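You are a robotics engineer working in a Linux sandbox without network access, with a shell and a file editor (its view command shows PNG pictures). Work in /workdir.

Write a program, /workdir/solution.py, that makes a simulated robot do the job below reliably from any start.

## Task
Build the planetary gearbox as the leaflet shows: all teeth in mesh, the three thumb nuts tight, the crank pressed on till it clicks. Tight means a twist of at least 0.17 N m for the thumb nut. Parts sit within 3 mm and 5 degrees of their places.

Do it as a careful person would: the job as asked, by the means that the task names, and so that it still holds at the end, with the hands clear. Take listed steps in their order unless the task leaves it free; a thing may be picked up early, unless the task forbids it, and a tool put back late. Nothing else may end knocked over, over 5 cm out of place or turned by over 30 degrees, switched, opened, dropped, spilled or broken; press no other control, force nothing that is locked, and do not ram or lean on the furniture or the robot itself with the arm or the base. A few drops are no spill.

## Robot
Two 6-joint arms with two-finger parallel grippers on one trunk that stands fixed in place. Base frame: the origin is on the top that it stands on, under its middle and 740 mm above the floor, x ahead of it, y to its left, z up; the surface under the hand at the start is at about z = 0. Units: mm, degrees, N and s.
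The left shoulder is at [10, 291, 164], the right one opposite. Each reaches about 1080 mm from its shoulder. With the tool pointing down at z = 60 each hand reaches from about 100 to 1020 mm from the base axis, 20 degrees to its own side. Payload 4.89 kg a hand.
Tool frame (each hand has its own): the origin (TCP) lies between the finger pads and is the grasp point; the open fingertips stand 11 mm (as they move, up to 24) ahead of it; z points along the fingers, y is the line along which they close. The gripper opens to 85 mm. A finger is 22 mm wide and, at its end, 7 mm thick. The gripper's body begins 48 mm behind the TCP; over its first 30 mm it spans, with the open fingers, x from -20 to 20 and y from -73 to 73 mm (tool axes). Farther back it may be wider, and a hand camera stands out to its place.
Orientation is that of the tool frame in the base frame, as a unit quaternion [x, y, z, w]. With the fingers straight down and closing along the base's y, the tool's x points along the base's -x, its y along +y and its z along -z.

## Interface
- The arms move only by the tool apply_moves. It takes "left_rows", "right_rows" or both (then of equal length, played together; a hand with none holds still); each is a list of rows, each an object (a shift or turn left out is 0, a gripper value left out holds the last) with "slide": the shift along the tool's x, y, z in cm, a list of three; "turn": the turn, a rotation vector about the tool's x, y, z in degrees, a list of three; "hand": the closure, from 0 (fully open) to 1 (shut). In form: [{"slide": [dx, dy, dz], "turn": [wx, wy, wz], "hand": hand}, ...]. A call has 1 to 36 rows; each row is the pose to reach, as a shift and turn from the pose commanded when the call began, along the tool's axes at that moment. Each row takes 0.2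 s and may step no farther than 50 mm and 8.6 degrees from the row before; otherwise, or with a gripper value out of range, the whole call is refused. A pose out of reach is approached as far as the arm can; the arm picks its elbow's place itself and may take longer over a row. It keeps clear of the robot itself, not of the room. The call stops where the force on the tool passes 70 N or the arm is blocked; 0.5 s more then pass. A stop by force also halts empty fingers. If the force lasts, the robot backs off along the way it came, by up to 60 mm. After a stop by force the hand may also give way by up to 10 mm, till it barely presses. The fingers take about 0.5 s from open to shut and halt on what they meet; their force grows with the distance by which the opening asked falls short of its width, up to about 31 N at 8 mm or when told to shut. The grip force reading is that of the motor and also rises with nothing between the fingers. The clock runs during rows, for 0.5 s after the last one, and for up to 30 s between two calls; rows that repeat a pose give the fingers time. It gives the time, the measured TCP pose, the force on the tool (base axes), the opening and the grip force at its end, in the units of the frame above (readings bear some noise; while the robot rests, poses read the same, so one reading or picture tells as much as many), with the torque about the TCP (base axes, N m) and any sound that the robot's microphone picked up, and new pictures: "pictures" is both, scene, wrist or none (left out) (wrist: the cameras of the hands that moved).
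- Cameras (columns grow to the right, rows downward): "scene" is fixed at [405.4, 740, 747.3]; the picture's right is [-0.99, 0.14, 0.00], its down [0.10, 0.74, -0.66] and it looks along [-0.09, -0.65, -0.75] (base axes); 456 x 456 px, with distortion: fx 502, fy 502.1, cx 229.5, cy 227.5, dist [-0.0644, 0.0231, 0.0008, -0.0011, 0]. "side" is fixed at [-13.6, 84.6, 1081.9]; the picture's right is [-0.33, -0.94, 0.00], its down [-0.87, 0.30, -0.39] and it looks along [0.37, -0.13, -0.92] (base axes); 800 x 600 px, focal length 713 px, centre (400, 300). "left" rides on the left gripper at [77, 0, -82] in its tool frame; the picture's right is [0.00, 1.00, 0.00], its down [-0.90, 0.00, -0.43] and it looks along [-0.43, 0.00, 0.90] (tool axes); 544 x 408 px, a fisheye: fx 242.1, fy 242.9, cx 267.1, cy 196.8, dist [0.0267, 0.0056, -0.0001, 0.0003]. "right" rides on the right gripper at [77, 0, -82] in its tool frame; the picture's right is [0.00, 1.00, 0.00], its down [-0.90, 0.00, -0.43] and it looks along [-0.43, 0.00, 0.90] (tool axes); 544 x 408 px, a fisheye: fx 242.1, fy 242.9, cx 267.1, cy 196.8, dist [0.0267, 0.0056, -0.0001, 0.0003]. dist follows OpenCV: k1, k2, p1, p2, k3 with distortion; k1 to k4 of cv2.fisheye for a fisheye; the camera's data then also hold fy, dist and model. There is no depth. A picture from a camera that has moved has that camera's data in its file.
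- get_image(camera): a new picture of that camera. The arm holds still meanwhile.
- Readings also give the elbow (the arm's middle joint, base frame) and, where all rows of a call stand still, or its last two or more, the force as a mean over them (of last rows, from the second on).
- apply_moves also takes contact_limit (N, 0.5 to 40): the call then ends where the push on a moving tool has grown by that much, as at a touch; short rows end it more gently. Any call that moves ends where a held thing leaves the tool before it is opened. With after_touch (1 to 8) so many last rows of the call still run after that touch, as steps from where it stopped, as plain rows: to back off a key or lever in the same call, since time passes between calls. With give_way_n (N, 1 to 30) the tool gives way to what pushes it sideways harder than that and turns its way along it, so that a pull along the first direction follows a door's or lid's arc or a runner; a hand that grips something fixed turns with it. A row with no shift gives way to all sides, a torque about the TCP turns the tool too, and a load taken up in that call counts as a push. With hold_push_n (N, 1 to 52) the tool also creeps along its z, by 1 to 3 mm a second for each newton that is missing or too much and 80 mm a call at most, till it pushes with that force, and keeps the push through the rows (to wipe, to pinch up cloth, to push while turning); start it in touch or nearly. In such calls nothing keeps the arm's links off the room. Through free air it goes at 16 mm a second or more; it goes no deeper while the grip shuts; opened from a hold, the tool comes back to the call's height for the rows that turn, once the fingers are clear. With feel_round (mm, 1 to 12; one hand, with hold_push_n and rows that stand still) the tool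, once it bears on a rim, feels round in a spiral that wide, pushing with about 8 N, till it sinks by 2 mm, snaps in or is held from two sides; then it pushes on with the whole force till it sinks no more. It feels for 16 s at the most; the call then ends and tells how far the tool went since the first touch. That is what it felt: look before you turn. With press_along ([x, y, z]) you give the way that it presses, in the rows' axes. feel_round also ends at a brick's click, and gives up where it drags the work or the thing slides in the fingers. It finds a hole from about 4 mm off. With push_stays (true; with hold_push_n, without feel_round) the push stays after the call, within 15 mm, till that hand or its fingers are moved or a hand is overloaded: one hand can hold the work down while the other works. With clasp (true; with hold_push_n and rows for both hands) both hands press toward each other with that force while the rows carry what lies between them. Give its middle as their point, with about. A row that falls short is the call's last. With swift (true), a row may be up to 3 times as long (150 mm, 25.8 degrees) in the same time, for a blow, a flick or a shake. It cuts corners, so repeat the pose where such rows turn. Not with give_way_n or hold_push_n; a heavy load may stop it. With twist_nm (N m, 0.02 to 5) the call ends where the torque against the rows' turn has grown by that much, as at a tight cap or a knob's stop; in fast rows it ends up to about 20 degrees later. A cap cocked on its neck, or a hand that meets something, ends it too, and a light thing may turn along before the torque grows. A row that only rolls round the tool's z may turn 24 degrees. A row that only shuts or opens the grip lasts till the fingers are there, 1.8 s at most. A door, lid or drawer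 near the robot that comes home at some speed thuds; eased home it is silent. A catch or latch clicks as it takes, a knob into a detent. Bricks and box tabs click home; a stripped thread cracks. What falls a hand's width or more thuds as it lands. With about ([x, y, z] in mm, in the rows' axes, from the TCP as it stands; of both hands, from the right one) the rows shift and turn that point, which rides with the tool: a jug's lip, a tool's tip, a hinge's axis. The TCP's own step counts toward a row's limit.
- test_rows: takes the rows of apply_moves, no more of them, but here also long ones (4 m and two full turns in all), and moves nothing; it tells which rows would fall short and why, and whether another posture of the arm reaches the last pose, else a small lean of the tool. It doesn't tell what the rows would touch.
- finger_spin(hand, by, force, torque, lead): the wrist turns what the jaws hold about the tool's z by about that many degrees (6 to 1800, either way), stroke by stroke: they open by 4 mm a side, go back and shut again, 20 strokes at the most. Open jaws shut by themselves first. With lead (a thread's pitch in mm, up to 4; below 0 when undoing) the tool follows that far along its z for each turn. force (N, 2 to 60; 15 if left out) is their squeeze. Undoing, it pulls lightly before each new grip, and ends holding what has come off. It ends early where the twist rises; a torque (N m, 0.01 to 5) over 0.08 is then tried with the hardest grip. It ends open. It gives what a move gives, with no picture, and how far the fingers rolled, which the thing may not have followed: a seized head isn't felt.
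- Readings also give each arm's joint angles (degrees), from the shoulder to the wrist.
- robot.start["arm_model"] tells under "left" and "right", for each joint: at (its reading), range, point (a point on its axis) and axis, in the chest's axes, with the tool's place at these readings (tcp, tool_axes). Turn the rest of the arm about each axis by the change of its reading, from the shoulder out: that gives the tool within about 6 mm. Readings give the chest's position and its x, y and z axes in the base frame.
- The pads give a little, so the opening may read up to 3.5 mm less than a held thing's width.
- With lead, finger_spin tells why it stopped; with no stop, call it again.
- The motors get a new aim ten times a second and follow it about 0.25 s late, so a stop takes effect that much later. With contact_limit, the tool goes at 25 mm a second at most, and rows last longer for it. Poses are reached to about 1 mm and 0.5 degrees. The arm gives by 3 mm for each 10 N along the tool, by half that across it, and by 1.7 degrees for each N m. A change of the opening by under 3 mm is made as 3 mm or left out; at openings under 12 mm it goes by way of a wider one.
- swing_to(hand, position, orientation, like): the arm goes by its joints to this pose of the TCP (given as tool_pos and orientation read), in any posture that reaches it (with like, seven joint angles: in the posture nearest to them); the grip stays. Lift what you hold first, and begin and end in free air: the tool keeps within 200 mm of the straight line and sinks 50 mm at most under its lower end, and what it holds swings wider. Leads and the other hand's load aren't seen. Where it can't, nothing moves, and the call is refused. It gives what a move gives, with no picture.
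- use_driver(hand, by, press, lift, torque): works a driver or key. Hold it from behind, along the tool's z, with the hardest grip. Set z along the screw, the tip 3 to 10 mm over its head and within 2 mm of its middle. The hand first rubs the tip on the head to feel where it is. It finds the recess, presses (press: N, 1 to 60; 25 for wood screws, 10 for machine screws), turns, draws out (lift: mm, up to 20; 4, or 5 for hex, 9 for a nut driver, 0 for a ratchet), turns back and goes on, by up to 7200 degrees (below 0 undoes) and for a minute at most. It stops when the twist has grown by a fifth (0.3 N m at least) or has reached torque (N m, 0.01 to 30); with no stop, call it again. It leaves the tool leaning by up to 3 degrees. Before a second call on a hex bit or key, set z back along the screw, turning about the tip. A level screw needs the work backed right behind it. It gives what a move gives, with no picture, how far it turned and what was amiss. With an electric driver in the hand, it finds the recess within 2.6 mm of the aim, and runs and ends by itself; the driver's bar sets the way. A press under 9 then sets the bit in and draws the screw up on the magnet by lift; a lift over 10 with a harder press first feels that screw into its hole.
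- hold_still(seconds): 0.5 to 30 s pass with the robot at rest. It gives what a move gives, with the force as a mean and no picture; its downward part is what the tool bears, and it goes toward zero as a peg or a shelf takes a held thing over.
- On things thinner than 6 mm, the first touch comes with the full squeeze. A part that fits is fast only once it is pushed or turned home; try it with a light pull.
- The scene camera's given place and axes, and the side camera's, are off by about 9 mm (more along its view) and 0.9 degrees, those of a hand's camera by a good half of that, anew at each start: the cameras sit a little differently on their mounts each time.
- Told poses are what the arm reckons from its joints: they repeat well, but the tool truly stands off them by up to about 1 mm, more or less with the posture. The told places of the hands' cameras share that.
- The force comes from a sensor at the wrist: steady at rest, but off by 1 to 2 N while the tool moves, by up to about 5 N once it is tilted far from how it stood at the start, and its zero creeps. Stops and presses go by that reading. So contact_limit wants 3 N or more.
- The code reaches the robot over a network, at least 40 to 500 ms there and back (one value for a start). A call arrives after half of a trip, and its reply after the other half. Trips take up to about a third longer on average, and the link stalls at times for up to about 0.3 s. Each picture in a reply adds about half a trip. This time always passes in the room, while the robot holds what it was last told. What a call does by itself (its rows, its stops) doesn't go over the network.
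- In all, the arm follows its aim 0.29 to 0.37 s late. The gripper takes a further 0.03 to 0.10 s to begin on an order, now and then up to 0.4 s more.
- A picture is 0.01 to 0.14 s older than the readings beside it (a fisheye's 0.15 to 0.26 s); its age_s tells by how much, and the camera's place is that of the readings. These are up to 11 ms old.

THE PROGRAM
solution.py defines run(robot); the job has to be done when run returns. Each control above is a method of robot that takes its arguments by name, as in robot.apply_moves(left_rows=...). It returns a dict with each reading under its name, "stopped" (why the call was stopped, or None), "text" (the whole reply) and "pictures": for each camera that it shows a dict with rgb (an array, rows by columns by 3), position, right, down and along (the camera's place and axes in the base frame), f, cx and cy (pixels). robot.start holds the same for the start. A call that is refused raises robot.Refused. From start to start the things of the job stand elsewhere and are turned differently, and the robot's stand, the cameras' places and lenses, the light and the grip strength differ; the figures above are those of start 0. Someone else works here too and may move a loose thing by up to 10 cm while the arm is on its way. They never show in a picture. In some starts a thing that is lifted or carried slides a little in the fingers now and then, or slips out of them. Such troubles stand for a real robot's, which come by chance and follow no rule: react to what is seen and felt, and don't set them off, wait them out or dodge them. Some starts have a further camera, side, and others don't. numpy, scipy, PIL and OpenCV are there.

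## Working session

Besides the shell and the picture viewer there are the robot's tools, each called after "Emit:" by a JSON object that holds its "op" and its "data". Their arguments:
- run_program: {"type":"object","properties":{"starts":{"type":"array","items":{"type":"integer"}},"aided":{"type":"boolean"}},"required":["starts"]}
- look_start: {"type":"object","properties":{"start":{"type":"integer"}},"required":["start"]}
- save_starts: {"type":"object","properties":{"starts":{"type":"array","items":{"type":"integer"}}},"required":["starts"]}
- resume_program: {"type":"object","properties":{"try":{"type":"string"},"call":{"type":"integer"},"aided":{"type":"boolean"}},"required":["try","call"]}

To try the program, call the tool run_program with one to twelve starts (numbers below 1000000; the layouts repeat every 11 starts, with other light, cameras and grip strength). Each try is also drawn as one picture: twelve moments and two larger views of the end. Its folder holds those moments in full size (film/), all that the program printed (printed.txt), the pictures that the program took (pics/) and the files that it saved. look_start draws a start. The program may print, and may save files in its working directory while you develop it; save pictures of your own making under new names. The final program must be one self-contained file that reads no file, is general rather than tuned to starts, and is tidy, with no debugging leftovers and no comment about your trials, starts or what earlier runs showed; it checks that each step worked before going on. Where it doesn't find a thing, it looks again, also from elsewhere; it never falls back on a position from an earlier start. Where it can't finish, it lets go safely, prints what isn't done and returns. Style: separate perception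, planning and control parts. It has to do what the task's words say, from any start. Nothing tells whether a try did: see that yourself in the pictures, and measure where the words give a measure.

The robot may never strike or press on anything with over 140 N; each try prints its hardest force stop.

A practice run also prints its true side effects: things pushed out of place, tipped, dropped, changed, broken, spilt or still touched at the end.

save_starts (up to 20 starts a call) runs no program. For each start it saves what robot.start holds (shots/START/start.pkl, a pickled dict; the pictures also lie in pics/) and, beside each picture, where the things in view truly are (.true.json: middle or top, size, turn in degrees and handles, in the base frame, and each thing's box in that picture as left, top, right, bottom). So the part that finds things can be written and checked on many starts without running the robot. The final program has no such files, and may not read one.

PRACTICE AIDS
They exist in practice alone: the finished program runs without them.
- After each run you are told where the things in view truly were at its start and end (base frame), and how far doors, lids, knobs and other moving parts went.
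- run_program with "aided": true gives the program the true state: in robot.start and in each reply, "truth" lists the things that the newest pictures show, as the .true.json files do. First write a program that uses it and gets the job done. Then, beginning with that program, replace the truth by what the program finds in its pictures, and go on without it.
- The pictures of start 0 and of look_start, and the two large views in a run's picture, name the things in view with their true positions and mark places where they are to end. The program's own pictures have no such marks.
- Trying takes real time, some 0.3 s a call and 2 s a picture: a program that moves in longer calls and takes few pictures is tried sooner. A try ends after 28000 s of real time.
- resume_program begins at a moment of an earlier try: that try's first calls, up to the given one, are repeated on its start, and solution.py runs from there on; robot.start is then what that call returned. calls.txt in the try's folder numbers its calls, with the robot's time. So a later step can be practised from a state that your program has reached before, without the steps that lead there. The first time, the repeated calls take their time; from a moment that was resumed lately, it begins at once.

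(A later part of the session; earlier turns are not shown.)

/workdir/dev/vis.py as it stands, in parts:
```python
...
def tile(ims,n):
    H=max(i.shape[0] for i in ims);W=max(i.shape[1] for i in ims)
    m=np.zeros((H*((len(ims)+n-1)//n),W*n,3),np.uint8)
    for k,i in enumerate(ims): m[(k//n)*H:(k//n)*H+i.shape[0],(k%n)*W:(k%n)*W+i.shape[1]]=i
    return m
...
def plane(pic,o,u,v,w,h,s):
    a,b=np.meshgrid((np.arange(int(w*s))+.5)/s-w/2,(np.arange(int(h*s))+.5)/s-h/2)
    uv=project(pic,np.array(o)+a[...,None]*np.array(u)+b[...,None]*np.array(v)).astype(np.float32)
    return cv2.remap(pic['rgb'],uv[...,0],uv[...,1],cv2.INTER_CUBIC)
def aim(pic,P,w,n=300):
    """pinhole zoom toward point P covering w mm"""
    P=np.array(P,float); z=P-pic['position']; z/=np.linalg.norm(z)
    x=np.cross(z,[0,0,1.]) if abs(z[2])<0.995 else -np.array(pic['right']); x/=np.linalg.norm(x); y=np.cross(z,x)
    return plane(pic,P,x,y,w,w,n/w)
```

```bash
cd /workdir
cat > dev/lib0.py <<'EOF'
import numpy as np, pickle, time, os, sys
from scipy.spatial.transform import Rotation as Rot

def down(yaw=0.0, tilt=0.0):
    return Rot.from_euler('z', yaw, degrees=True).as_matrix() @ Rot.from_euler('y', -tilt, degrees=True).as_matrix() @ np.diag([-1.0, 1.0, -1.0])

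class Bot:
    def __init__(s, robot):
        s.r = robot; s.last = robot.start; s.n = 0; s.log = []
        s.cmd = {h: s.pose(h) for h in ('left','right')}
    def pose(s, h):
        return np.array(s.last[h+'_tool_pos'], float), Rot.from_quat(s.last[h+'_orientation']).as_matrix()
    def call(s, name, **kw):
        r = getattr(s.r, name)(**kw)
        if 'left_tool_pos' in r or 'right_tool_pos' in r:
            s.last = {**s.last, **r}
        return r
    def rows(s,h,poses):
        p0,R0=s.cmd[h]
        return [dict(slide=list(R0.T@(np.array(p,float)-p0)/10), turn=list(Rot.from_matrix(R0.T@R).as_rotvec(degrees=True))) for p,R in poses]
    def test(s,h,poses):
        return s.r.test_rows(**{h+'_rows':s.rows(h,poses)})['text']
    def go(s, h, p, R=None, hand=None, step=45., hold=0, **kw):
        p0, R0 = s.cmd[h]
        if R is None: R = R0
        d = R0.T @ (np.array(p, float) - p0); w = Rot.from_matrix(R0.T @ R).as_rotvec(degrees=True)
        n = int(max(1, np.ceil(np.linalg.norm(d)/step), np.ceil(np.linalg.norm(w)/8.3)))
        rows = [dict(slide=list(d*k/n/10), turn=list(w*k/n)) for k in list(range(1, n+1))+[n]*hold]
        if hand is not None:
            for r in rows: r['hand'] = hand
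        r = s.call('apply_moves', **{h+'_rows': rows}, **kw)
        s.cmd[h]=(np.array(p,float),R)
        if r['stopped'] or np.linalg.norm(s.pose(h)[0]-p)>4:
            print('stopped', r['stopped'], s.pose(h)[0], [l for l in r['text'].split('\n') if 'short' in l]); s.cmd[h]=s.pose(h)
        return r
    def grip(s,h,w):
        return s.call('apply_moves', **{h+'_rows':[dict(hand=float(np.clip(1-w/85,0,1)))]})
    def snap(s, h, tag=''):
        r = s.call('get_image', camera=h)
        pic = dict(r['pictures'][h])
        if h in ('left', 'right'):
            pic['tool'] = s.pose(h); pic['width']=s.last[h+'_grip_width']
        pic['tag'] = tag; pic['hand'] = h; pic['truth'] = r.get('truth')
        s.log.append(pic)
        return pic
    def save(s, name='log.pkl'):
        pickle.dump(s.log, open(name, 'wb'))
def yaw_of(R): return np.degrees(np.arctan2(-R[1,0],-R[0,0]))
np.set_printoptions(suppress=True, precision=2, linewidth=160)
EOF
cat dev/lib0.py > solution.py; cat >> solution.py <<'EOF'

def run(robot):
    b = Bot(robot)
    b.go('right', [400,-415,300], down(0))
    b.go('left', [400,420,300], down(0))
    h='right'
    rng=np.random.default_rng(0)
    out=[]
    def rec(tag):
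        p,R=b.pose(h); e=p-b.cmd[h][0]; out.append((tag,e,b.cmd[h][0])); return e
    b.go(h,[300,-100,150],down(0))
    for mode in ('fast','hold','slow'):
        for i in range(10):
            t=np.array([300.,-100,120])+ (rng.uniform(-2,2,3) if i>=3 else 0)
            b.go(h,t+[0,0,15],hold=0)
            b.go(h,t,hold=0 if mode=='fast' else 2, step=45 if mode!='slow' else 2.); rec(mode)
    for i in range(20):
        b.go(h,b.cmd[h][0]+[0.25,0,0],hold=1); rec('x creep')
    for i in range(20):
        b.go(h,b.cmd[h][0]+[0,0,-0.25],hold=1); rec('z creep')
    for tag in ('fast','hold','slow','x creep','z creep'):
        print(tag); print(np.array([e for t,e,_ in out if t==tag]).T)
    # nut and crank
    def orbit(h, c, z, name, yaws):
        c=np.array([*c,0.])
        b.go(h, c+[0,0,150])
        for yaw in yaws:
            R = down(yaw); f = -R[:,0]
            b.go(h, c+[0,0,z], R,hold=1); b.snap(h, name)
            if yaw in yaws[::2]:
                b.go(h, c+f*70+[0,0,z], R,hold=1); b.snap(h, name+' top')
                b.go(h, c+[0,0,z], R)
        b.go(h, c+[0,0,150], down(0))
    orbit('right',(453,-155),38,'thumb nut',(-120,-90,-60,60,120)[:1]+(-90,-60))
    b.go('right',[400,-300,250]); b.go('right',[400,-700,300],down(-45))
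    b.go('left',[300,100,250])
    orbit('left',(197,-214),40,'crank',(-170,-120,-60,0,60))
    b.save()
EOF
```

```text
(no output)
```

Emit:
{"op": "run_program", "data": {"starts": [0]}}

```text
start 0: the program ran to its end; ended at 169 s after 141 calls; force stops 0; side effects: none; picture: runs/005_start0/film.png
truly, at the start (base frame, mm): gearbox base middle [270.0, -40.0, 29.0], turned -129.0 degrees; ring gear middle [228.0, 211.0, 10.0], turned -87.0 degrees; planet carrier middle [278.0, 391.0, 14.0], turned 121.0 degrees; planet gear middle [364.0, 120.0, 12.0], turned 125.0 degrees; planet gear middle [458.0, -52.0, 12.0], turned 120.0 degrees; planet gear middle [425.0, 222.0, 12.0], turned -76.0 degrees; sun gear middle [483.0, 331.0, 26.0], turned 122.0 degrees; spacer middle [277.0, -308.0, 8.0], turned -152.0 degrees; spacer middle [439.0, -453.0, 8.0], turned -97.0 degrees; spacer middle [230.0, -285.0, 8.0], turned -114.0 degrees; bearing bridge middle [374.0, -323.0, 7.0], turned 96.0 degrees; thumb nut middle [457.0, 53.0, 7.0], turned 112.0 degrees; thumb nut middle [235.0, -406.0, 7.0], turned 118.0 degrees; thumb nut middle [453.0, -155.0, 7.0], turned -26.0 degrees; crank middle [197.0, -214.0, 10.0], turned -153.0 degrees; gearbox leaflet middle [624.0, -52.0, 133.0], turned -86.0 degrees
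truly, at the end (base frame, mm): gearbox base middle [270.0, -40.0, 29.0], turned -129.0 degrees; ring gear middle [228.0, 211.0, 10.0], turned -87.0 degrees; planet carrier middle [278.0, 391.0, 14.0], turned 121.0 degrees; planet gear middle [364.0, 120.0, 12.0], turned 125.0 degrees; planet gear middle [458.0, -52.0, 12.0], turned 120.0 degrees; planet gear middle [425.0, 222.0, 12.0], turned -76.0 degrees; sun gear middle [483.0, 331.0, 26.0], turned 122.0 degrees; spacer middle [277.0, -308.0, 8.0], turned -152.0 degrees; spacer middle [439.0, -453.0, 8.0], turned -97.0 degrees; spacer middle [230.0, -285.0, 8.0], turned -114.0 degrees; bearing bridge middle [374.0, -323.0, 7.0], turned 96.0 degrees; thumb nut middle [457.0, 53.0, 7.0], turned 112.0 degrees; thumb nut middle [235.0, -406.0, 7.0], turned 118.0 degrees; thumb nut middle [453.0, -155.0, 7.0], turned -26.0 degrees; crank middle [197.0, -214.0, 10.0], turned -153.0 degrees; gearbox leaflet middle [624.0, -52.0, 133.0], turned -86.0 degrees
-1.62 -1.62 -1.62 -1.42 -1.42 -1.42 -1.42 -1.42 -1.42 -1.42 -1.42 -1.42 -1.42 -1.42 -0.62 -0.62]
 [-0.09 -0.09 -0.29 -0.29 -0.29 -0.29 -0.29 -0.09 -0.09 -0.09 -0.09 -0.09 -0.09 -0.09 -0.09 -0.09 -0.09 -0.09 -0.29 -0.29]
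 [ 0.69  0.94 -0.11  0.14  0.39  0.64  0.89  0.14  0.39  0.64  0.89  1.14  0.29  0.64  0.89  1.14  1.39  1.64  0.89  1.14]]
stopped None [ 208.3 -178.2  161.2] ['left hand out of reach, approached as far as the arm can: row 8 (row 8: the arm would meet the other arm; short by 39.0 mm and 0.0 degrees)']
stopped None [ 207.4 -181.   151.8] ['left hand out of reach, approached as far as the arm can: row 3 (row 3: the arm would meet the other arm; short by 8.0 mm and 10.0 degrees)']
stopped None [ 207.4 -181.   151.9] ['left hand out of reach, approached as far as the arm can: row 1 (row 1: the arm would meet the other arm; short by 8.0 mm and 8.0 degrees)']
stopped None [ 207.4 -181.   151.9] ['left hand out of reach, approached as far as the arm can: row 1 (row 1: the arm would meet the other arm; short by 6.0 mm and 8.0 degrees)']
stopped None [ 207.4 -181.   151.8] ['left hand out of reach, approached as far as the arm can: row 1 (row 1: the arm would meet the other arm; short by 9.0 mm and 8.0 degrees)']
stopped None [ 207.4 -181.   151.9] ['left hand out of reach, approached as far as the arm can: row 1 (row 1: the arm would meet the other arm; short by 19.0 mm and 8.0 degrees)']
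stopped None [ 207.4 -181.   151.8] ['left hand out of reach, approached as far as the arm can: row 1 (row 1: the arm would meet the other arm; short by 25.0 mm and 8.0 degrees)']
stopped None [ 207.4 -181.   151.9] ['left hand out of reach, approached as far as the arm can: row 1 (row 1: the arm would meet the other arm; short by 19.0 mm and 8.0 degrees)']
stopped None [ 207.4 -181.   151.9] ['left hand out of reach, approached as far as the arm can: row 1 (row 1: the arm would meet the other arm; short by 39.0 mm and 5.0 degrees)']
stopped None [ 207.2 -180.8  150.8] ['left hand out of reach, approached as far as the arm can: row 1 (row 1: the arm would meet the other arm; short by 12.0 mm and 8.0 degrees)']
stopped None [ 219.8 -177.2   39.8] ['left hand out of reach, approached as far as the arm can: row 1 (row 1: the arm would meet the other arm; short by 9.0 mm and 0.0 degrees)']
stopped None [ 219.5 -177.1   41. ] ['left hand out of reach, approached as far as the arm can: row 1 (row 1: the arm would meet the other arm; short by 14.0 mm and 7.0 degrees)']
```

```bash
cd /workdir; head -20 runs/005_start0/printed.txt; cd dev; python3 -c "
from vis import *
L=pickle.load(open('../runs/005_start0/log.pkl','rb'))
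ims=[]
for i in (0,1,2,3): ims.append(aim(L[i],[453,-155,7],40,280))
for i in (len(L)-2,len(L)-1): ims.append(aim(L[i],[197,-214,10],80,280))
L=pickle.load(open('../runs/003_start0/log.pkl','rb'))
for i in (57,58,59,61): ims.append(aim(L[i],[374,-323,7],60,280))
for i in (12,13): ims.append(aim(L[i],[278,391,7],100,280))
for a in (-129,-9,111):
  for i in (34,45):
    ims.append(aim(L[i],[270+68*np.cos(np.radians(a+90)),-40+68*np.sin(np.radians(a+90)),35],70,280))
save('a',tile(ims,6))
"
```

```text
fast
[[-0.1   0.   -0.4  -0.05 -0.67  0.07 -0.04 -0.23 -0.4   0.3 ]
 [ 0.2   0.2   0.    0.12  0.25 -0.02 -0.56  0.07  0.45 -0.09]
 [ 0.5   0.    0.4  -0.16 -0.05 -0.57 -0.31  0.08 -0.47 -0.31]]
hold
[[ 0.3  -0.6  -0.7   0.3   0.24  0.08  0.25  0.11 -0.04  0.07]
 [-0.2   0.2   0.1  -0.28  0.17 -0.14  0.24 -0.4   0.44  0.31]
 [-0.2   0.2   0.2   0.01 -0.39 -0.2  -0.14  0.16 -0.34 -0.29]]
slow
[[ 0.1   0.3  -0.2   0.42  0.24  0.36 -0.26 -0.04  0.21 -0.22]
 [ 0.2   0.3   0.1  -0.05  0.19  0.17 -0.01 -0.1   0.28  0.61]
 [-0.5   0.2  -0.3  -0.07  0.21  0.05  0.17  0.4  -0.21  0.64]]
x creep
[[-0.47  0.18 -0.07 -0.32 -0.57 -0.82 -0.17 -0.42 -0.67 -1.02 -0.07 -0.42 -0.67 -0.92 -1.17 -0.42 -0.67 -0.92 -1.17 -1.42]
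 [ 0.61  0.21  0.21  0.21  0.21  0.21 -0.19 -0.19 -0.19 -0.19  0.11  0.11  0.11  0.11  0.11 -0.09 -0.09 -0.09 -0.09 -0.09]
 [ 0.64 -0.56 -0.56 -0.56 -0.56 -0.56  0.44  0.44  0.44  0.44  0.44  0.44  0.44  0.44  0.44  0.44  0.44  0.44  0.44  0.44]]
z creep
[[-1.42 -1.42 -1.62 -1.62 -1.62 -1.62 -1.62 -1.42 -1.42 -1.42 -1.42 -1.42 -1.42 -1.42 -1.42 -1.42 -1.42 -1.42 -0.62 -0.62]
 [-0.09 -0.09 -0.29 -0.29 -0.29 -0.29 -0.29 -0.09 -0.09 -0.09 -0.09 -0.09 -0.09 -0.09 -0.09 -0.09 -0.09 -0.09 -0.29 -0.29]
 [ 0.69  0.94 -0.11  0.14  0.39  0.64  0.89  0.14  0.39  0.64  0.89  1.14  0.29  0.64  0.89  1.14  1.39  1.64  0.89  1.14]]
```

View /workdir/dev/v/a.png

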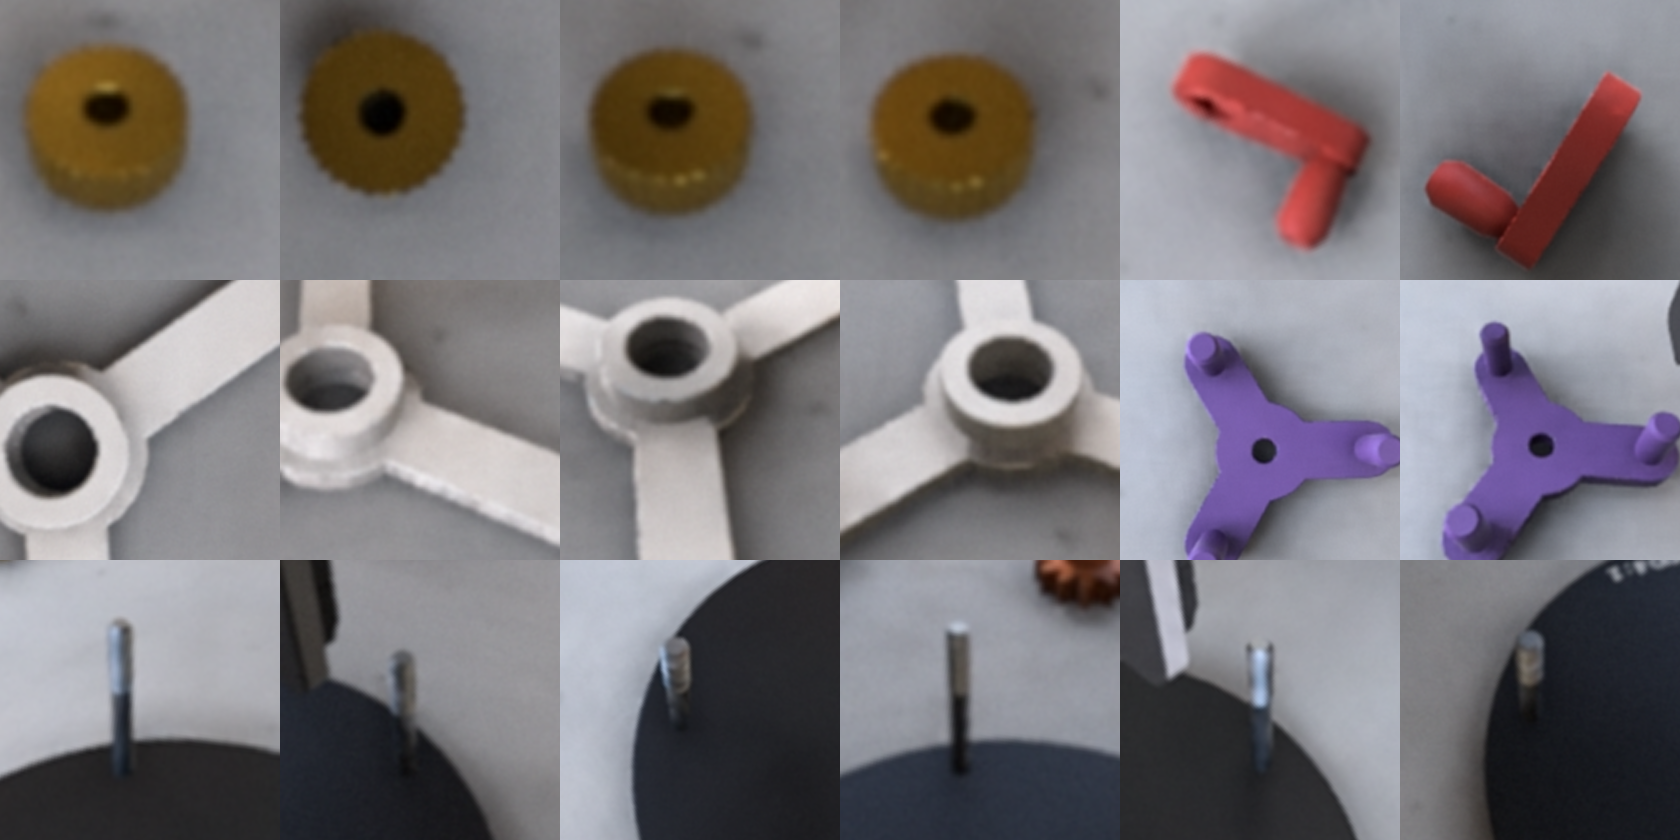

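```bash
cd /workdir
cd dev; python3 -c "
from vis import *
np.set_printoptions(suppress=True,precision=3)
L=pickle.load(open('../runs/003_start0/log.pkl','rb'))
M=np.array([[0,-0.9032,-0.4294],[1,0,0],[0,-0.4294,0.9032]])
o=[];w=[]
from scipy.spatial.transform import Rotation as Rot
for p in L:
    Rc=np.stack([p['right'],p['down'],p['along']],1); Rt=Rc@M.T
    o.append(Rt.T@(p['position']-p['tool'][0])); w.append(Rot.from_matrix(p['tool'][1].T@Rt).as_rotvec(degrees=True))
o=np.array(o);w=np.array(w);print(np.median(o,0),o.std(0),np.median(w,0),w.std(0))
def grid(im,w,s):
    im=im.copy()
    for g in np.arange(-100,101,10):
        k=int(round((g+w/2)*s))
        if 0<=k<im.shape[0]:
            im[k,::3]=255 if g else (255,0,0); im[::3,k]=255 if g else (255,0,0)
    return im
def top(p,c,z,yaw,w,n):
    a=np.radians(yaw); return grid(plane(p,[*c,z],[np.cos(a),np.sin(a),0],[np.sin(a),-np.cos(a),0],w,w,n/w),w,n/w)
ims=[top(L[3],(228,211),20,-87,160,640),top(L[12],(278,391),6,121,100,640),top(L[17],(364,120),12,125,50,640),top(L[60],(374,-323),5,96,160,640)]
save('a',tile(ims,2))
"
```

```text
[ 76.943  -0.174 -81.972] [0.661 0.58  0.25 ] [-0.003 -0.066  0.009] [0.053 0.067 0.051]
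```

View /workdir/dev/v/a.png

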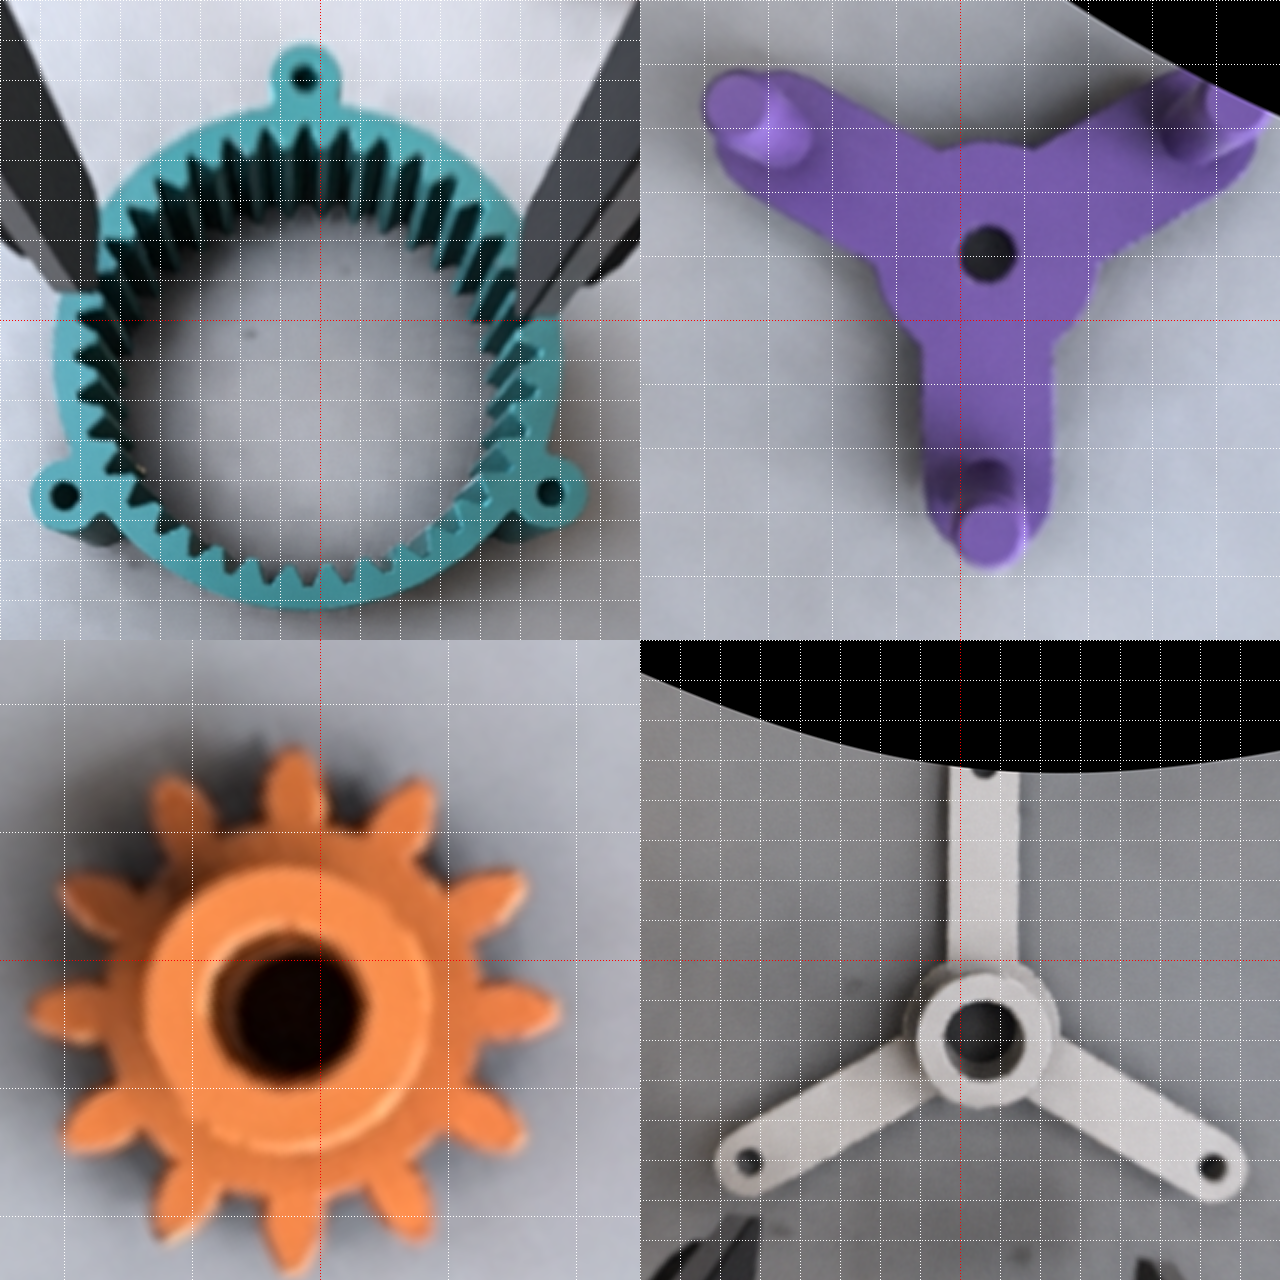

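```bash
mkdir -p /workdir/dev/src; cd /workdir/dev; cat > src/a_geometry.py <<'EOF'
"""Builds the planetary gearbox with two arms, using the hand cameras and the wrist force sensors.

Parts of this file, in order: geometry, part models, perception, planning, control, the job.
Units are mm, degrees and N. A pose is a 4 x 4 matrix in the robot's base frame unless stated otherwise.
"""
import copy
import itertools
from dataclasses import dataclass, field

import cv2
import numpy as np
from scipy import ndimage
from scipy.optimize import least_squares
from scipy.spatial.transform import Rotation

# ======================================================================================================
# Geometry
# ======================================================================================================

HANDS = ('left', 'right')
UP = np.array([0.0, 0.0, 1.0])


def pose(position=(0, 0, 0), turn=(0, 0, 0)):
    """Pose from a position and a rotation vector in degrees."""
    result = np.eye(4)
    result[:3, :3] = Rotation.from_rotvec(np.array(turn, float), degrees=True).as_matrix()
    result[:3, 3] = position
    return result


def upright(x, y, z=0.0, yaw=0.0):
    return pose((x, y, z), (0, 0, yaw))


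def tool_down(position, yaw=0.0, lean=0.0):
    """Tool pose with the fingers down. The camera looks toward `yaw`; `lean` tips the fingers that way."""
    return upright(*position, yaw) @ pose(turn=(0, 180 - lean, 0))


def inverse(frame):
    result = np.eye(4)
    result[:3, :3] = frame[:3, :3].T
    result[:3, 3] = -frame[:3, :3].T @ frame[:3, 3]
    return result


def transform(frame, points):
    return np.asarray(points, float) @ frame[:3, :3].T + frame[:3, 3]


def shifted(frame, shift):
    """The pose moved along the axes of the frame that it is given in."""
    result = frame.copy()
    result[:3, 3] += shift
    return result


def at_height(frame, z):
    return shifted(frame, (0, 0, z - frame[2, 3]))


def turned_about(frame, point, turn):
    """The pose turned by a rotation vector about a fixed point."""
    return pose(point, turn) @ pose(-np.asarray(point, float)) @ frame


def turn_of(frame):
    return Rotation.from_matrix(frame[:3, :3]).as_rotvec(degrees=True)


def bearing(vector):
    return float(np.degrees(np.arctan2(vector[1], vector[0])))


def heading(angle):
    angle = np.radians(angle)
    return np.stack([np.cos(angle), np.sin(angle), np.zeros_like(angle)], -1)


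def yaw_of(frame):
    return bearing(frame[:3, 0])


def tool_yaw(tool):
    return bearing(tool[:3, 1]) - 90.0


def tilt_of(frame):
    return float(np.degrees(np.arccos(np.clip(frame[2, 2], -1, 1))))


def wrap(angle, period=360.0):
    return (angle + period / 2) % period - period / 2


def flat_distance(a, b):
    return float(np.hypot(a[0] - b[0], a[1] - b[1]))


def unit(vectors):
    return vectors / np.maximum(np.linalg.norm(vectors, axis=-1, keepdims=True), 1e-9)


def ramp(values, low, high):
    return np.clip((values - low) / (high - low), 0.0, 1.0)


def box_crossing(origin, directions, low, high):
    """Distances at which rays enter and leave a box; a ray misses where it leaves before it enters."""
    safe = np.where(np.abs(directions) < 1e-9, 1e-9, directions)
    a, b = (low - origin) / safe, (high - origin) / safe
    return np.maximum(np.minimum(a, b).max(-1), 0.0), np.maximum(a, b).min(-1)
EOF
cat > core0.py <<'EOF'
exec(open('/workdir/dev/src/a_geometry.py').read())
import pickle
np.set_printoptions(suppress=True,precision=2,linewidth=170)

def circle(radius, centre=(0, 0), count=48):
    return radius * heading(np.arange(count) * 360.0 / count)[:, :2] + centre

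def bar(length, start_radius, end_radius, angle=0.0, count=24):
    lean = np.degrees(np.arcsin((start_radius - end_radius) / length))
    nose = end_radius * heading(np.linspace(lean - 90, 90 - lean, count)) + (length, 0, 0)
    tail = start_radius * heading(np.linspace(90 - lean, 270 + lean, count))
    return transform(upright(0, 0, 0, angle), np.vstack([nose, tail]))[:, :2]

def toothed(count, profile):
    radius, half = np.array(profile, float).T
    angle = np.degrees(np.arcsin(half / radius))
    angles = np.concatenate([-angle, angle[::-1]]) + 360.0 / count * np.arange(count)[:, None]
    return (np.concatenate([radius, radius[::-1]])[None, :, None] * heading(angles))[..., :2].reshape(-1, 2)

class Solid:
    CELL = 0.2
    def __init__(self, prisms, holes=(), spacing=1.0, counts=None):
        self.prisms,self.holes=prisms,holes
        rims, along, side = [], [], []
        self.counts=[]
        for k,(outline, z0, z1) in enumerate(list(prisms) + list(holes)):
            step = np.roll(outline, -1, 0) - outline
            n = counts[k][0] if counts else np.maximum(np.round(np.linalg.norm(step, axis=1) / spacing), 1).astype(int)
            m = counts[k][1] if counts else max(1,int((z1-z0)/spacing/1.5))
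            self.counts.append((n,m))
            index = np.repeat(np.arange(len(outline)), n)
            share = np.concatenate([(np.arange(j) + 0.5) / j for j in n])
            points = outline[index] + share[:, None] * step[index]
            for z in (z0, z1):
                rims.append(np.c_[points, np.full(len(points), z)]); along.append(np.c_[unit(step[index]), np.zeros(len(points))]); side.append(np.zeros((len(points),4)))
            zs = z0 + (np.arange(m) + .5) / m * (z1 - z0)
            rims.append(np.c_[np.repeat(outline, m, 0), np.tile(zs, len(outline))]); along.append(np.tile(UP, (m * len(outline), 1)))
            side.append(np.repeat(np.c_[step, np.roll(step, 1, 0)], m, 0))
        self.points, self.along, self.sides = np.vstack(rims), np.vstack(along), np.vstack(side)
        self.low, self.high = self.points.min(0) - (1,1,0), self.points.max(0) + (1,1,0)
        self._h=None
    @property
    def heights(self):
        if self._h is None:
            h = np.zeros(np.ceil((self.high - self.low)[1::-1] / self.CELL).astype(int) + 1, np.float32)
            for outline, top in [(o, z1) for o, _, z1 in sorted(self.prisms, key=lambda p: p[2])] + [(o, z0) for o, z0, _ in self.holes]:
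                cv2.fillPoly(h, [np.round((outline - self.low[:2]) / self.CELL * 16).astype(np.int32)], float(top), shift=4)
            self._h=h
        return self._h
    def hit(self, origin, directions):
        near, far = box_crossing(origin, directions, self.low, self.high)
        result = np.full(len(directions), np.inf)
        inside = np.flatnonzero(near < far)
        if len(inside):
            count = int(np.clip((far - near)[inside].max() / 0.5, 8, 120))
            depth = (near[inside, None] + (far - near)[inside, None] * np.linspace(0.002, 0.998, count)).astype(np.float32)
            d=directions[inside].astype(np.float32)
            x, y, z = ((origin[k] - self.low[k]) + depth * d[:, k, None] for k in range(3))
            h=self.heights
            solid = h[np.clip((y / self.CELL + .5).astype(int),0,h.shape[0]-1), np.clip((x / self.CELL + .5).astype(int),0,h.shape[1]-1)] > z + self.low[2]
            found = solid.any(1)
            result[inside[found]] = depth[found, solid[found].argmax(1)]
        return result

MOUNT=np.eye(4); MOUNT[:3,:3]=Rotation.from_matrix(np.array([[0,-0.9032,-0.4294],[1,0,0],[0,-0.4294,0.9032]])).as_matrix(); MOUNT[:3,3]=(77,0,-82)
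class View:
    def __init__(self,pic,fix=np.eye(4)):
        self.told=np.eye(4); self.told[:3,:3]=Rotation.from_matrix(np.stack([pic['right'],pic['down'],pic['along']],1)).as_matrix(); self.told[:3,3]=pic['position']
        self.tool=self.told@inverse(MOUNT)
        self.camera=self.told@fix
        self.f=np.array([pic['f'],pic['fy']]); self.c=np.array([pic['cx'],pic['cy']]); self.k=np.array(pic['dist'],float)
        self.rgb=pic['rgb']; self.width=pic.get('width',85.)
        img=pic['rgb'].astype(np.float32)
        s=img[20:230:4,110:440:4].reshape(-1,3); v=s.max(1); sat=(v-s.min(1))/(v+1)
        ok=(sat<0.25)&(v>0.6*np.percentile(v,85))
        self.table=np.median(s[ok],0) if ok.sum()>20 else np.full(3,150.)
        self.img=img/self.table.astype(np.float32)
    def lens(self,P):
        r=np.hypot(P[...,0],P[...,1])+1e-9; th=np.arctan2(r,P[...,2]); t2=th*th;k=self.k
        return self.c+self.f*P[...,:2]*(th*(1+t2*(k[0]+t2*(k[1]+t2*(k[2]+t2*k[3]))))/r)[...,None]
    def project(self,P): return self.lens(transform(inverse(self.camera),P))
    def rays(self,uv):
        q=(uv-self.c)/self.f; rd=np.linalg.norm(q,axis=-1)+1e-9; th=rd.copy(); k=self.k
        for _ in range(5):
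            t2=th*th; th=rd/(1+t2*(k[0]+t2*(k[1]+t2*(k[2]+t2*k[3]))))
        return np.concatenate([q*(np.sin(th)/rd)[...,None],np.cos(th)[...,None]],-1)@self.camera[:3,:3].T
    def like(self,colour):
        img=cv2.GaussianBlur(self.img,(0,0),0.7)
        hsv=cv2.cvtColor(img,cv2.COLOR_RGB2HSV); h,s,v=hsv[...,0],hsv[...,1],hsv[...,2]
        if colour=='black': return ramp(v,0.62,0.35)
        if colour=='white': return ramp(v,1.05,1.3)*ramp(s,.3,.2)
        return ramp(s,0.2,0.45)*ramp(s*v,0.03,0.08)*ramp(np.abs(wrap(h-colour)),22,12)

def sample(img,uv):
    return cv2.remap(img,uv[...,0].astype(np.float32),uv[...,1].astype(np.float32),cv2.INTER_LINEAR,borderMode=cv2.BORDER_CONSTANT)
def tipz(w): return 11+np.sqrt(57.15**2-(37.6-(85-w)/2)**2)-43.0
def gripper_hit(view,dirs):
    inv=inverse(view.tool); o=transform(inv,view.camera[:3,3]); d=dirs@inv[:3,:3].T
    w=view.width/2; t=tipz(view.width); res=np.full(len(d),np.inf)
    boxes=[((-13,w-1,t-42),(13,w+10,t+2)),((-22,w-12,t-75),(22,w+30,t-38))]
    boxes+=[((l[0],-h[1],l[2]),(h[0],-l[1],h[2])) for l,h in boxes]+[((-38,-75,-140),(38,75,-60))]
    for l,h in boxes:
        n,f=box_crossing(o,d,np.array(l),np.array(h)); res=np.where(n<f,np.minimum(res,n),res)
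    return res
def outline_points(solid,T,view,gap=1.3):
    inv=inverse(T); eye=transform(inv,view.camera[:3,3])
    to=eye[:2]-solid.points[:,:2]; s=solid.sides
    keep=(s[:,0]*to[:,1]-s[:,1]*to[:,0])*(s[:,2]*to[:,1]-s[:,3]*to[:,0])<=0
    idx=np.flatnonzero(keep)
    P=transform(T,solid.points[idx]); uv=view.project(P); tg=view.project(P+solid.along[idx]@T[:3,:3].T*0.2)-uv
    L=np.linalg.norm(tg,axis=1)/0.2; dist=np.linalg.norm(P-view.camera[:3,3],axis=1)
    ok=(L>0.3*view.f[0]/dist)&(uv[:,0]>6)&(uv[:,0]<538)&(uv[:,1]>6)&(uv[:,1]<402)&(np.linalg.norm(uv-view.c,axis=1)<262)
    idx,uv,tg,dist=idx[ok],uv[ok],unit(tg[ok]),dist[ok]
    n=np.c_[tg[:,1],-tg[:,0]]
    hit=lambda uv:solid.hit(eye,view.rays(uv)@inv[:3,:3].T)
    a,b=hit(uv+n*0.7),hit(uv-n*0.7)
    ok=np.isfinite(a)!=np.isfinite(b); n[np.isfinite(a)]*=-1
    idx,uv,n,dist=idx[ok],uv[ok],n[ok],dist[ok]
    ok=np.isinf(hit(uv+n*3))&np.isfinite(hit(uv-n*2.5))&np.isinf(gripper_hit(view,view.rays(uv+n*3)))&np.isinf(gripper_hit(view,view.rays(uv-n*3)))
    return idx[ok],uv[ok],n[ok]
def measure(view,like,uv,n,reach):
    s=np.arange(-reach-2.5,reach+2.51,0.5); pts=uv[:,None]+s[None,:,None]*n[:,None]
    C=sample(view.img,pts); Lk=sample(like,pts)
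    g=np.linalg.norm(C[:,2:]-C[:,:-2],axis=2); g=ndimage.gaussian_filter1d(g,1.0,axis=1)[:,3:-3]
    drop=np.clip(Lk[:,:-8]-Lk[:,8:],0,1); s=s[4:-4]
    peak=(g[:,1:-1]>=g[:,:-2])&(g[:,1:-1]>g[:,2:])
    score=peak*drop[:,1:-1]*np.sqrt(g[:,1:-1])*(1-0.3*(s[1:-1]/reach)**2)
    j=score.argmax(1)+1; r=np.arange(len(uv))
    ok=(score[r,j-1]>0)&(drop[r,j]>0.2)
    a,b,c=g[r,j-1],g[r,j],g[r,j+1]
    return s[j]+0.25*(a-c)/np.minimum(a-2*b+c,-1e-6),ok
def overlay(view,solid,T,scale=4,pad=12,size=None):
    idx,uv,n=outline_points(solid,T,view)
    if not len(uv): return np.zeros((10,10,3),np.uint8)
    lo=np.maximum(uv.min(0).astype(int)-pad,0); hi=uv.max(0).astype(int)+pad
    if size: scale=size/max(hi-lo)
    im=cv2.resize(view.rgb[lo[1]:hi[1],lo[0]:hi[0]],None,fx=scale,fy=scale,interpolation=cv2.INTER_CUBIC)
    for p in (uv-lo+.5)*scale-.5: cv2.circle(im,tuple(np.round(p).astype(int)),1,(0,255,0),-1)
    return im
EOF
cat > dims.py <<'EOF'
from core0 import *
import vis,sys
TRI=(90,210,330)
def at(r,a): return r*heading(a)[:2]
def ring(p):
    return [(circle(p['R'],count=120),0,p['h'])]+[(bar(p['L'],p['lug'],p['lug'],a),0,p['h']) for a in TRI],[(toothed(36,[(p['r0'],p['w0']),((p['r0']+p['r1'])/2,p['w1']),(p['r1'],p['w2'])]),0,p['h'])]
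def gear(p): return toothed(12,[(p['r0'],p['w0']),(17,p['w1']),(19,p['w2']),(p['r1'],p['w3'])])
def planet(p): return [(gear(p),0,p['h']),(circle(p['hub']),p['h'],p['H'])],[]
def sun(p): return [(gear(p),0,p['h']),(circle(p['hub']),p['h'],p['h2']),(circle(p['sq']*2**.5,count=4)@Rotation.from_euler('z',p['sa'],degrees=True).as_matrix()[:2,:2].T,p['h2'],p['H'])],[]
def carrier(p): return [(circle(p['hub']),0,p['h'])]+[(bar(p['L'],p['w'],p['w'],a+180),0,p['h']) for a in TRI]+[(circle(p['pin'],at(p['L'],a+180),24),p['h'],p['H']) for a in TRI],[]
def cyl(p): return [(circle(p['R'],count=120 if p['R']>40 else 48),0,p['h'])],[]
def bridge(p): return [(circle(p['hub']),0,p['h']),(circle(p['hub2']),p['h'],p['H'])]+[(bar(p['L'],p['w'],p['w'],a),0,p['h']) for a in TRI],[]
L3=pickle.load(open('../runs/003_start0/log.pkl','rb')); L5=pickle.load(open('../runs/005_start0/log.pkl','rb'))
def uniq(L):
    out=[]
    for p in L:
        if not out or np.linalg.norm(p['position']-out[-1]['position'])>5: out.append(p)
    return out
G=dict(r0=14.5,w0=2.1,w1=2.2,w2=1.6,r1=20.7,w3=0.7,h=12)
items=[('ring',ring,dict(R=63.5,h=20,L=70,lug=8.5,r0=52,w0=3.6,w1=2.4,r1=57.5,w2=1.0),180,L3[0:8],(221.5,211,-87)),
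('carrier',carrier,dict(hub=18,h=6,L=36,w=10,pin=5,H=28),265,L3[8:16],(284.5,396,121)),
('planet',planet,dict(G,hub=10,H=24),20,L3[16:24],(364,120,125)),
('sun',sun,dict(G,hub=8.5,h2=40,H=52,sq=5.5,sa=0.),50,L3[24:32],(483,331,122)),
('baseL',cyl,dict(R=82,h=6),'black',L3[32:40],(270,-40,0)),
('baseR',cyl,dict(R=82,h=6),'black',L3[40:48],(270,-40,0)),
('spacer',cyl,dict(R=7.2,h=15),'black',L3[48:56],(439,-453,0)),
('bridge',bridge,dict(hub=19,hub2=15,h=5,H=14,L=70,w=8.5),'white',L3[56:64],(391,-321,96)),
('nut',cyl,dict(R=11.7,h=13),42,L5[:5],(453,-155,0))]
def solve(items,fitdims,fix0,intr=False,reaches=(14,8,5,3,2,2)):
    poses=[upright(x[5][0],x[5][1],0,x[5][2]) if len(x[5])==3 else x[5] for x in items]; P=[dict(x[2]) for x in items]
    views=[[View(p) for p in uniq(x[4])] for x in items]; likes=[[v.like(x[3]) for v in vs] for x,vs in zip(items,views)]
    fix=np.array(fix0,float); ic=np.zeros(3); f0,c0=views[0][0].f.copy(),views[0][0].c.copy()
    for it,reach in enumerate(reaches):
        obs=[];sol=[]
        for i,x in enumerate(items):
            s=Solid(*x[1](P[i])); sol.append(s)
            J=[]
            for k in P[i]:
                q=dict(P[i]);q[k]+=0.01; J.append((Solid(*x[1](q),counts=s.counts).points-s.points)/0.01)
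            J=np.stack(J,-1)
            for v,lk in zip(views[i],likes[i]):
                v.camera=v.told@pose(fix[:3],fix[3:]); v.f=f0*(1+ic[0]/242); v.c=c0+ic[1:]
                idx,uv,n=outline_points(s,poses[i],v); 
                if len(idx)==0: continue
                d,ok=measure(v,lk,uv,n,reach)
                obs.append((i,v,s.points[idx[ok]],J[idx[ok]],(uv+n*d[:,None])[ok],n[ok],ok.mean()))
        nd=[len(p) if fitdims and it>=3 else 0 for p in P]; off=np.cumsum([9]+[4+n for n in nd])
        def res(x,split=False):
            F=pose(x[:3],x[3:6]); out=[]
            for i,v,pts,J,uv,n,_ in obs:
                q=x[off[i]:off[i+1]]; T=shifted(poses[i],q[:3])@upright(0,0,0,q[3])
                pp=pts+(J@q[4:] if nd[i] else 0)
                v.f=f0*(1+x[6]/242); v.c=c0+x[7:9]
                out.append(((v.lens(transform(inverse(v.told@F)@T,pp))-uv)*n).sum(1)/np.sqrt(max(len(uv),100)/100))
            if split: return out
            pri=[x[:3]/10,x[3:6]/1,x[6:9]*(0.1 if intr else 100)]
            for i in range(len(items)): pri+= [[(x[off[i]+2]+poses[i][2,3])/1.0],x[off[i]:off[i+1]]/20]
            return np.concatenate(out+pri)
        x=np.r_[fix,ic,np.zeros(off[-1]-9)]
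        x=least_squares(res,x,loss='soft_l1',f_scale=max(0.2,reach/10),max_nfev=12).x
        r=res(x,True); fix=x[:6]; ic=x[6:9]
        for i in range(len(items)):
            q=x[off[i]:off[i+1]]; poses[i]=shifted(poses[i],q[:3])@upright(0,0,0,q[3])
            if nd[i]:
                for k,dv in zip(P[i],q[4:]): P[i][k]+=dv
    print('fix',fix,'intr',ic)
    ims=[]
    for i,x in enumerate(items):
        print(x[0],poses[i][:3,3],round(yaw_of(poses[i]),2),{k:round(float(v),2) for k,v in P[i].items()})
        print('   rms',np.array([np.sqrt(np.median(rr**2))*1.48*np.sqrt(max(len(rr),100)/100) for o,rr in zip(obs,r) if o[0]==i]),'found',np.array([o[6] for o in obs if o[0]==i]))
        for v in views[i][1:4:2]: ims.append(overlay(v,Solid(*x[1](P[i])),poses[i],size=330))
    return ims
if __name__=='__main__':
    ims=solve(items[:5],True,np.zeros(6))+solve(items[5:],True,np.zeros(6))
    vis.save('a',vis.tile(ims,5))
EOF
time python3 dims.py
```

```text
fix [-3.23  0.63  2.88 -0.38  0.04  0.17] intr [ 0. -0. -0.]
ring [220.83 210.38  -0.7 ] -86.77 {'R': 63.21, 'h': 19.71, 'L': 69.66, 'lug': 8.7, 'r0': 52.6, 'w0': 3.64, 'w1': 2.46, 'r1': 57.56, 'w2': 1.02}
   rms [0.67 1.07 0.77 0.56 0.6  0.56 0.53 0.58] found [0.95 0.96 0.93 0.88 0.94 0.92 0.88 0.91]
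carrier [275.39 392.7   -0.12] 114.57 {'hub': 18.34, 'h': 4.23, 'L': 37.24, 'w': 9.58, 'pin': 4.87, 'H': 27.16}
   rms [1.36 1.64 1.15] found [0.31 0.18 0.34]
planet [364.53 120.07  -0.51] 124.71 {'r0': 14.85, 'w0': 2.27, 'w1': 2.17, 'w2': 1.64, 'r1': 20.39, 'w3': 0.67, 'h': 11.1, 'hub': 10.19, 'H': 22.92}
   rms [0.75 0.47 0.56 0.53 0.71 0.34 0.24 1.04] found [0.96 0.87 0.96 0.94 0.86 0.91 0.96 0.86]
sun [483.12 331.59  -0.26] 122.45 {'r0': 14.9, 'w0': 2.18, 'w1': 2.32, 'w2': 1.69, 'r1': 20.24, 'w3': 0.77, 'h': 10.68, 'hub': 8.94, 'h2': 39.13, 'H': 49.28, 'sq': 4.96, 'sa': 0.06}
   rms [0.48 0.82 0.7  0.53 0.37 0.5  0.54 0.49] found [0.99 0.87 0.99 0.97 0.87 0.94 0.93 0.9 ]
baseL [270.7  -39.84   4.37] 0.04 {'R': 82.44, 'h': 2.9}
   rms [0.38 0.45 0.22 0.2  0.51 0.22 0.22 0.44] found [0.99 0.97 0.97 0.99 0.98 0.86 0.99 0.98]
fix [-5.66 -2.28 -1.17  0.04 -0.04 -0.29] intr [ 0.  0. -0.]
baseR [268.86 -40.57   4.36] -0.04 {'R': 82.2, 'h': -0.24}
   rms [0.15 0.29 0.22 0.17 0.28 0.72 0.49 0.16] found [1.   0.97 0.96 0.99 0.98 0.92 0.98 0.98]
spacer [ 437.63 -453.56   -3.27] 15.95 {'R': 7.37, 'h': 13.91}
   rms [0.25 0.33 0.73 0.16 0.47 0.22 0.18 0.36] found [1.   1.   1.   1.   0.82 0.59 1.   1.  ]
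bridge [ 389.59 -321.04    1.81] 94.99 {'hub': 19.47, 'hub2': 15.73, 'h': 0.07, 'H': 8.66, 'L': 69.42, 'w': 9.09}
   rms [0.55 0.49 0.54 0.43 0.76 0.41 0.81 2.18] found [0.5  0.61 0.69 0.48 0.64 0.32 0.42 0.47]
nut [ 451.61 -155.77   -0.45] -16.17 {'R': 11.71, 'h': 8.98}
   rms [0.28 0.59 0.2  0.24 0.44] found [1. 1. 1. 1. 1.]
real	0m24.932s
user	0m36.031s
sys	0m0.620s
```

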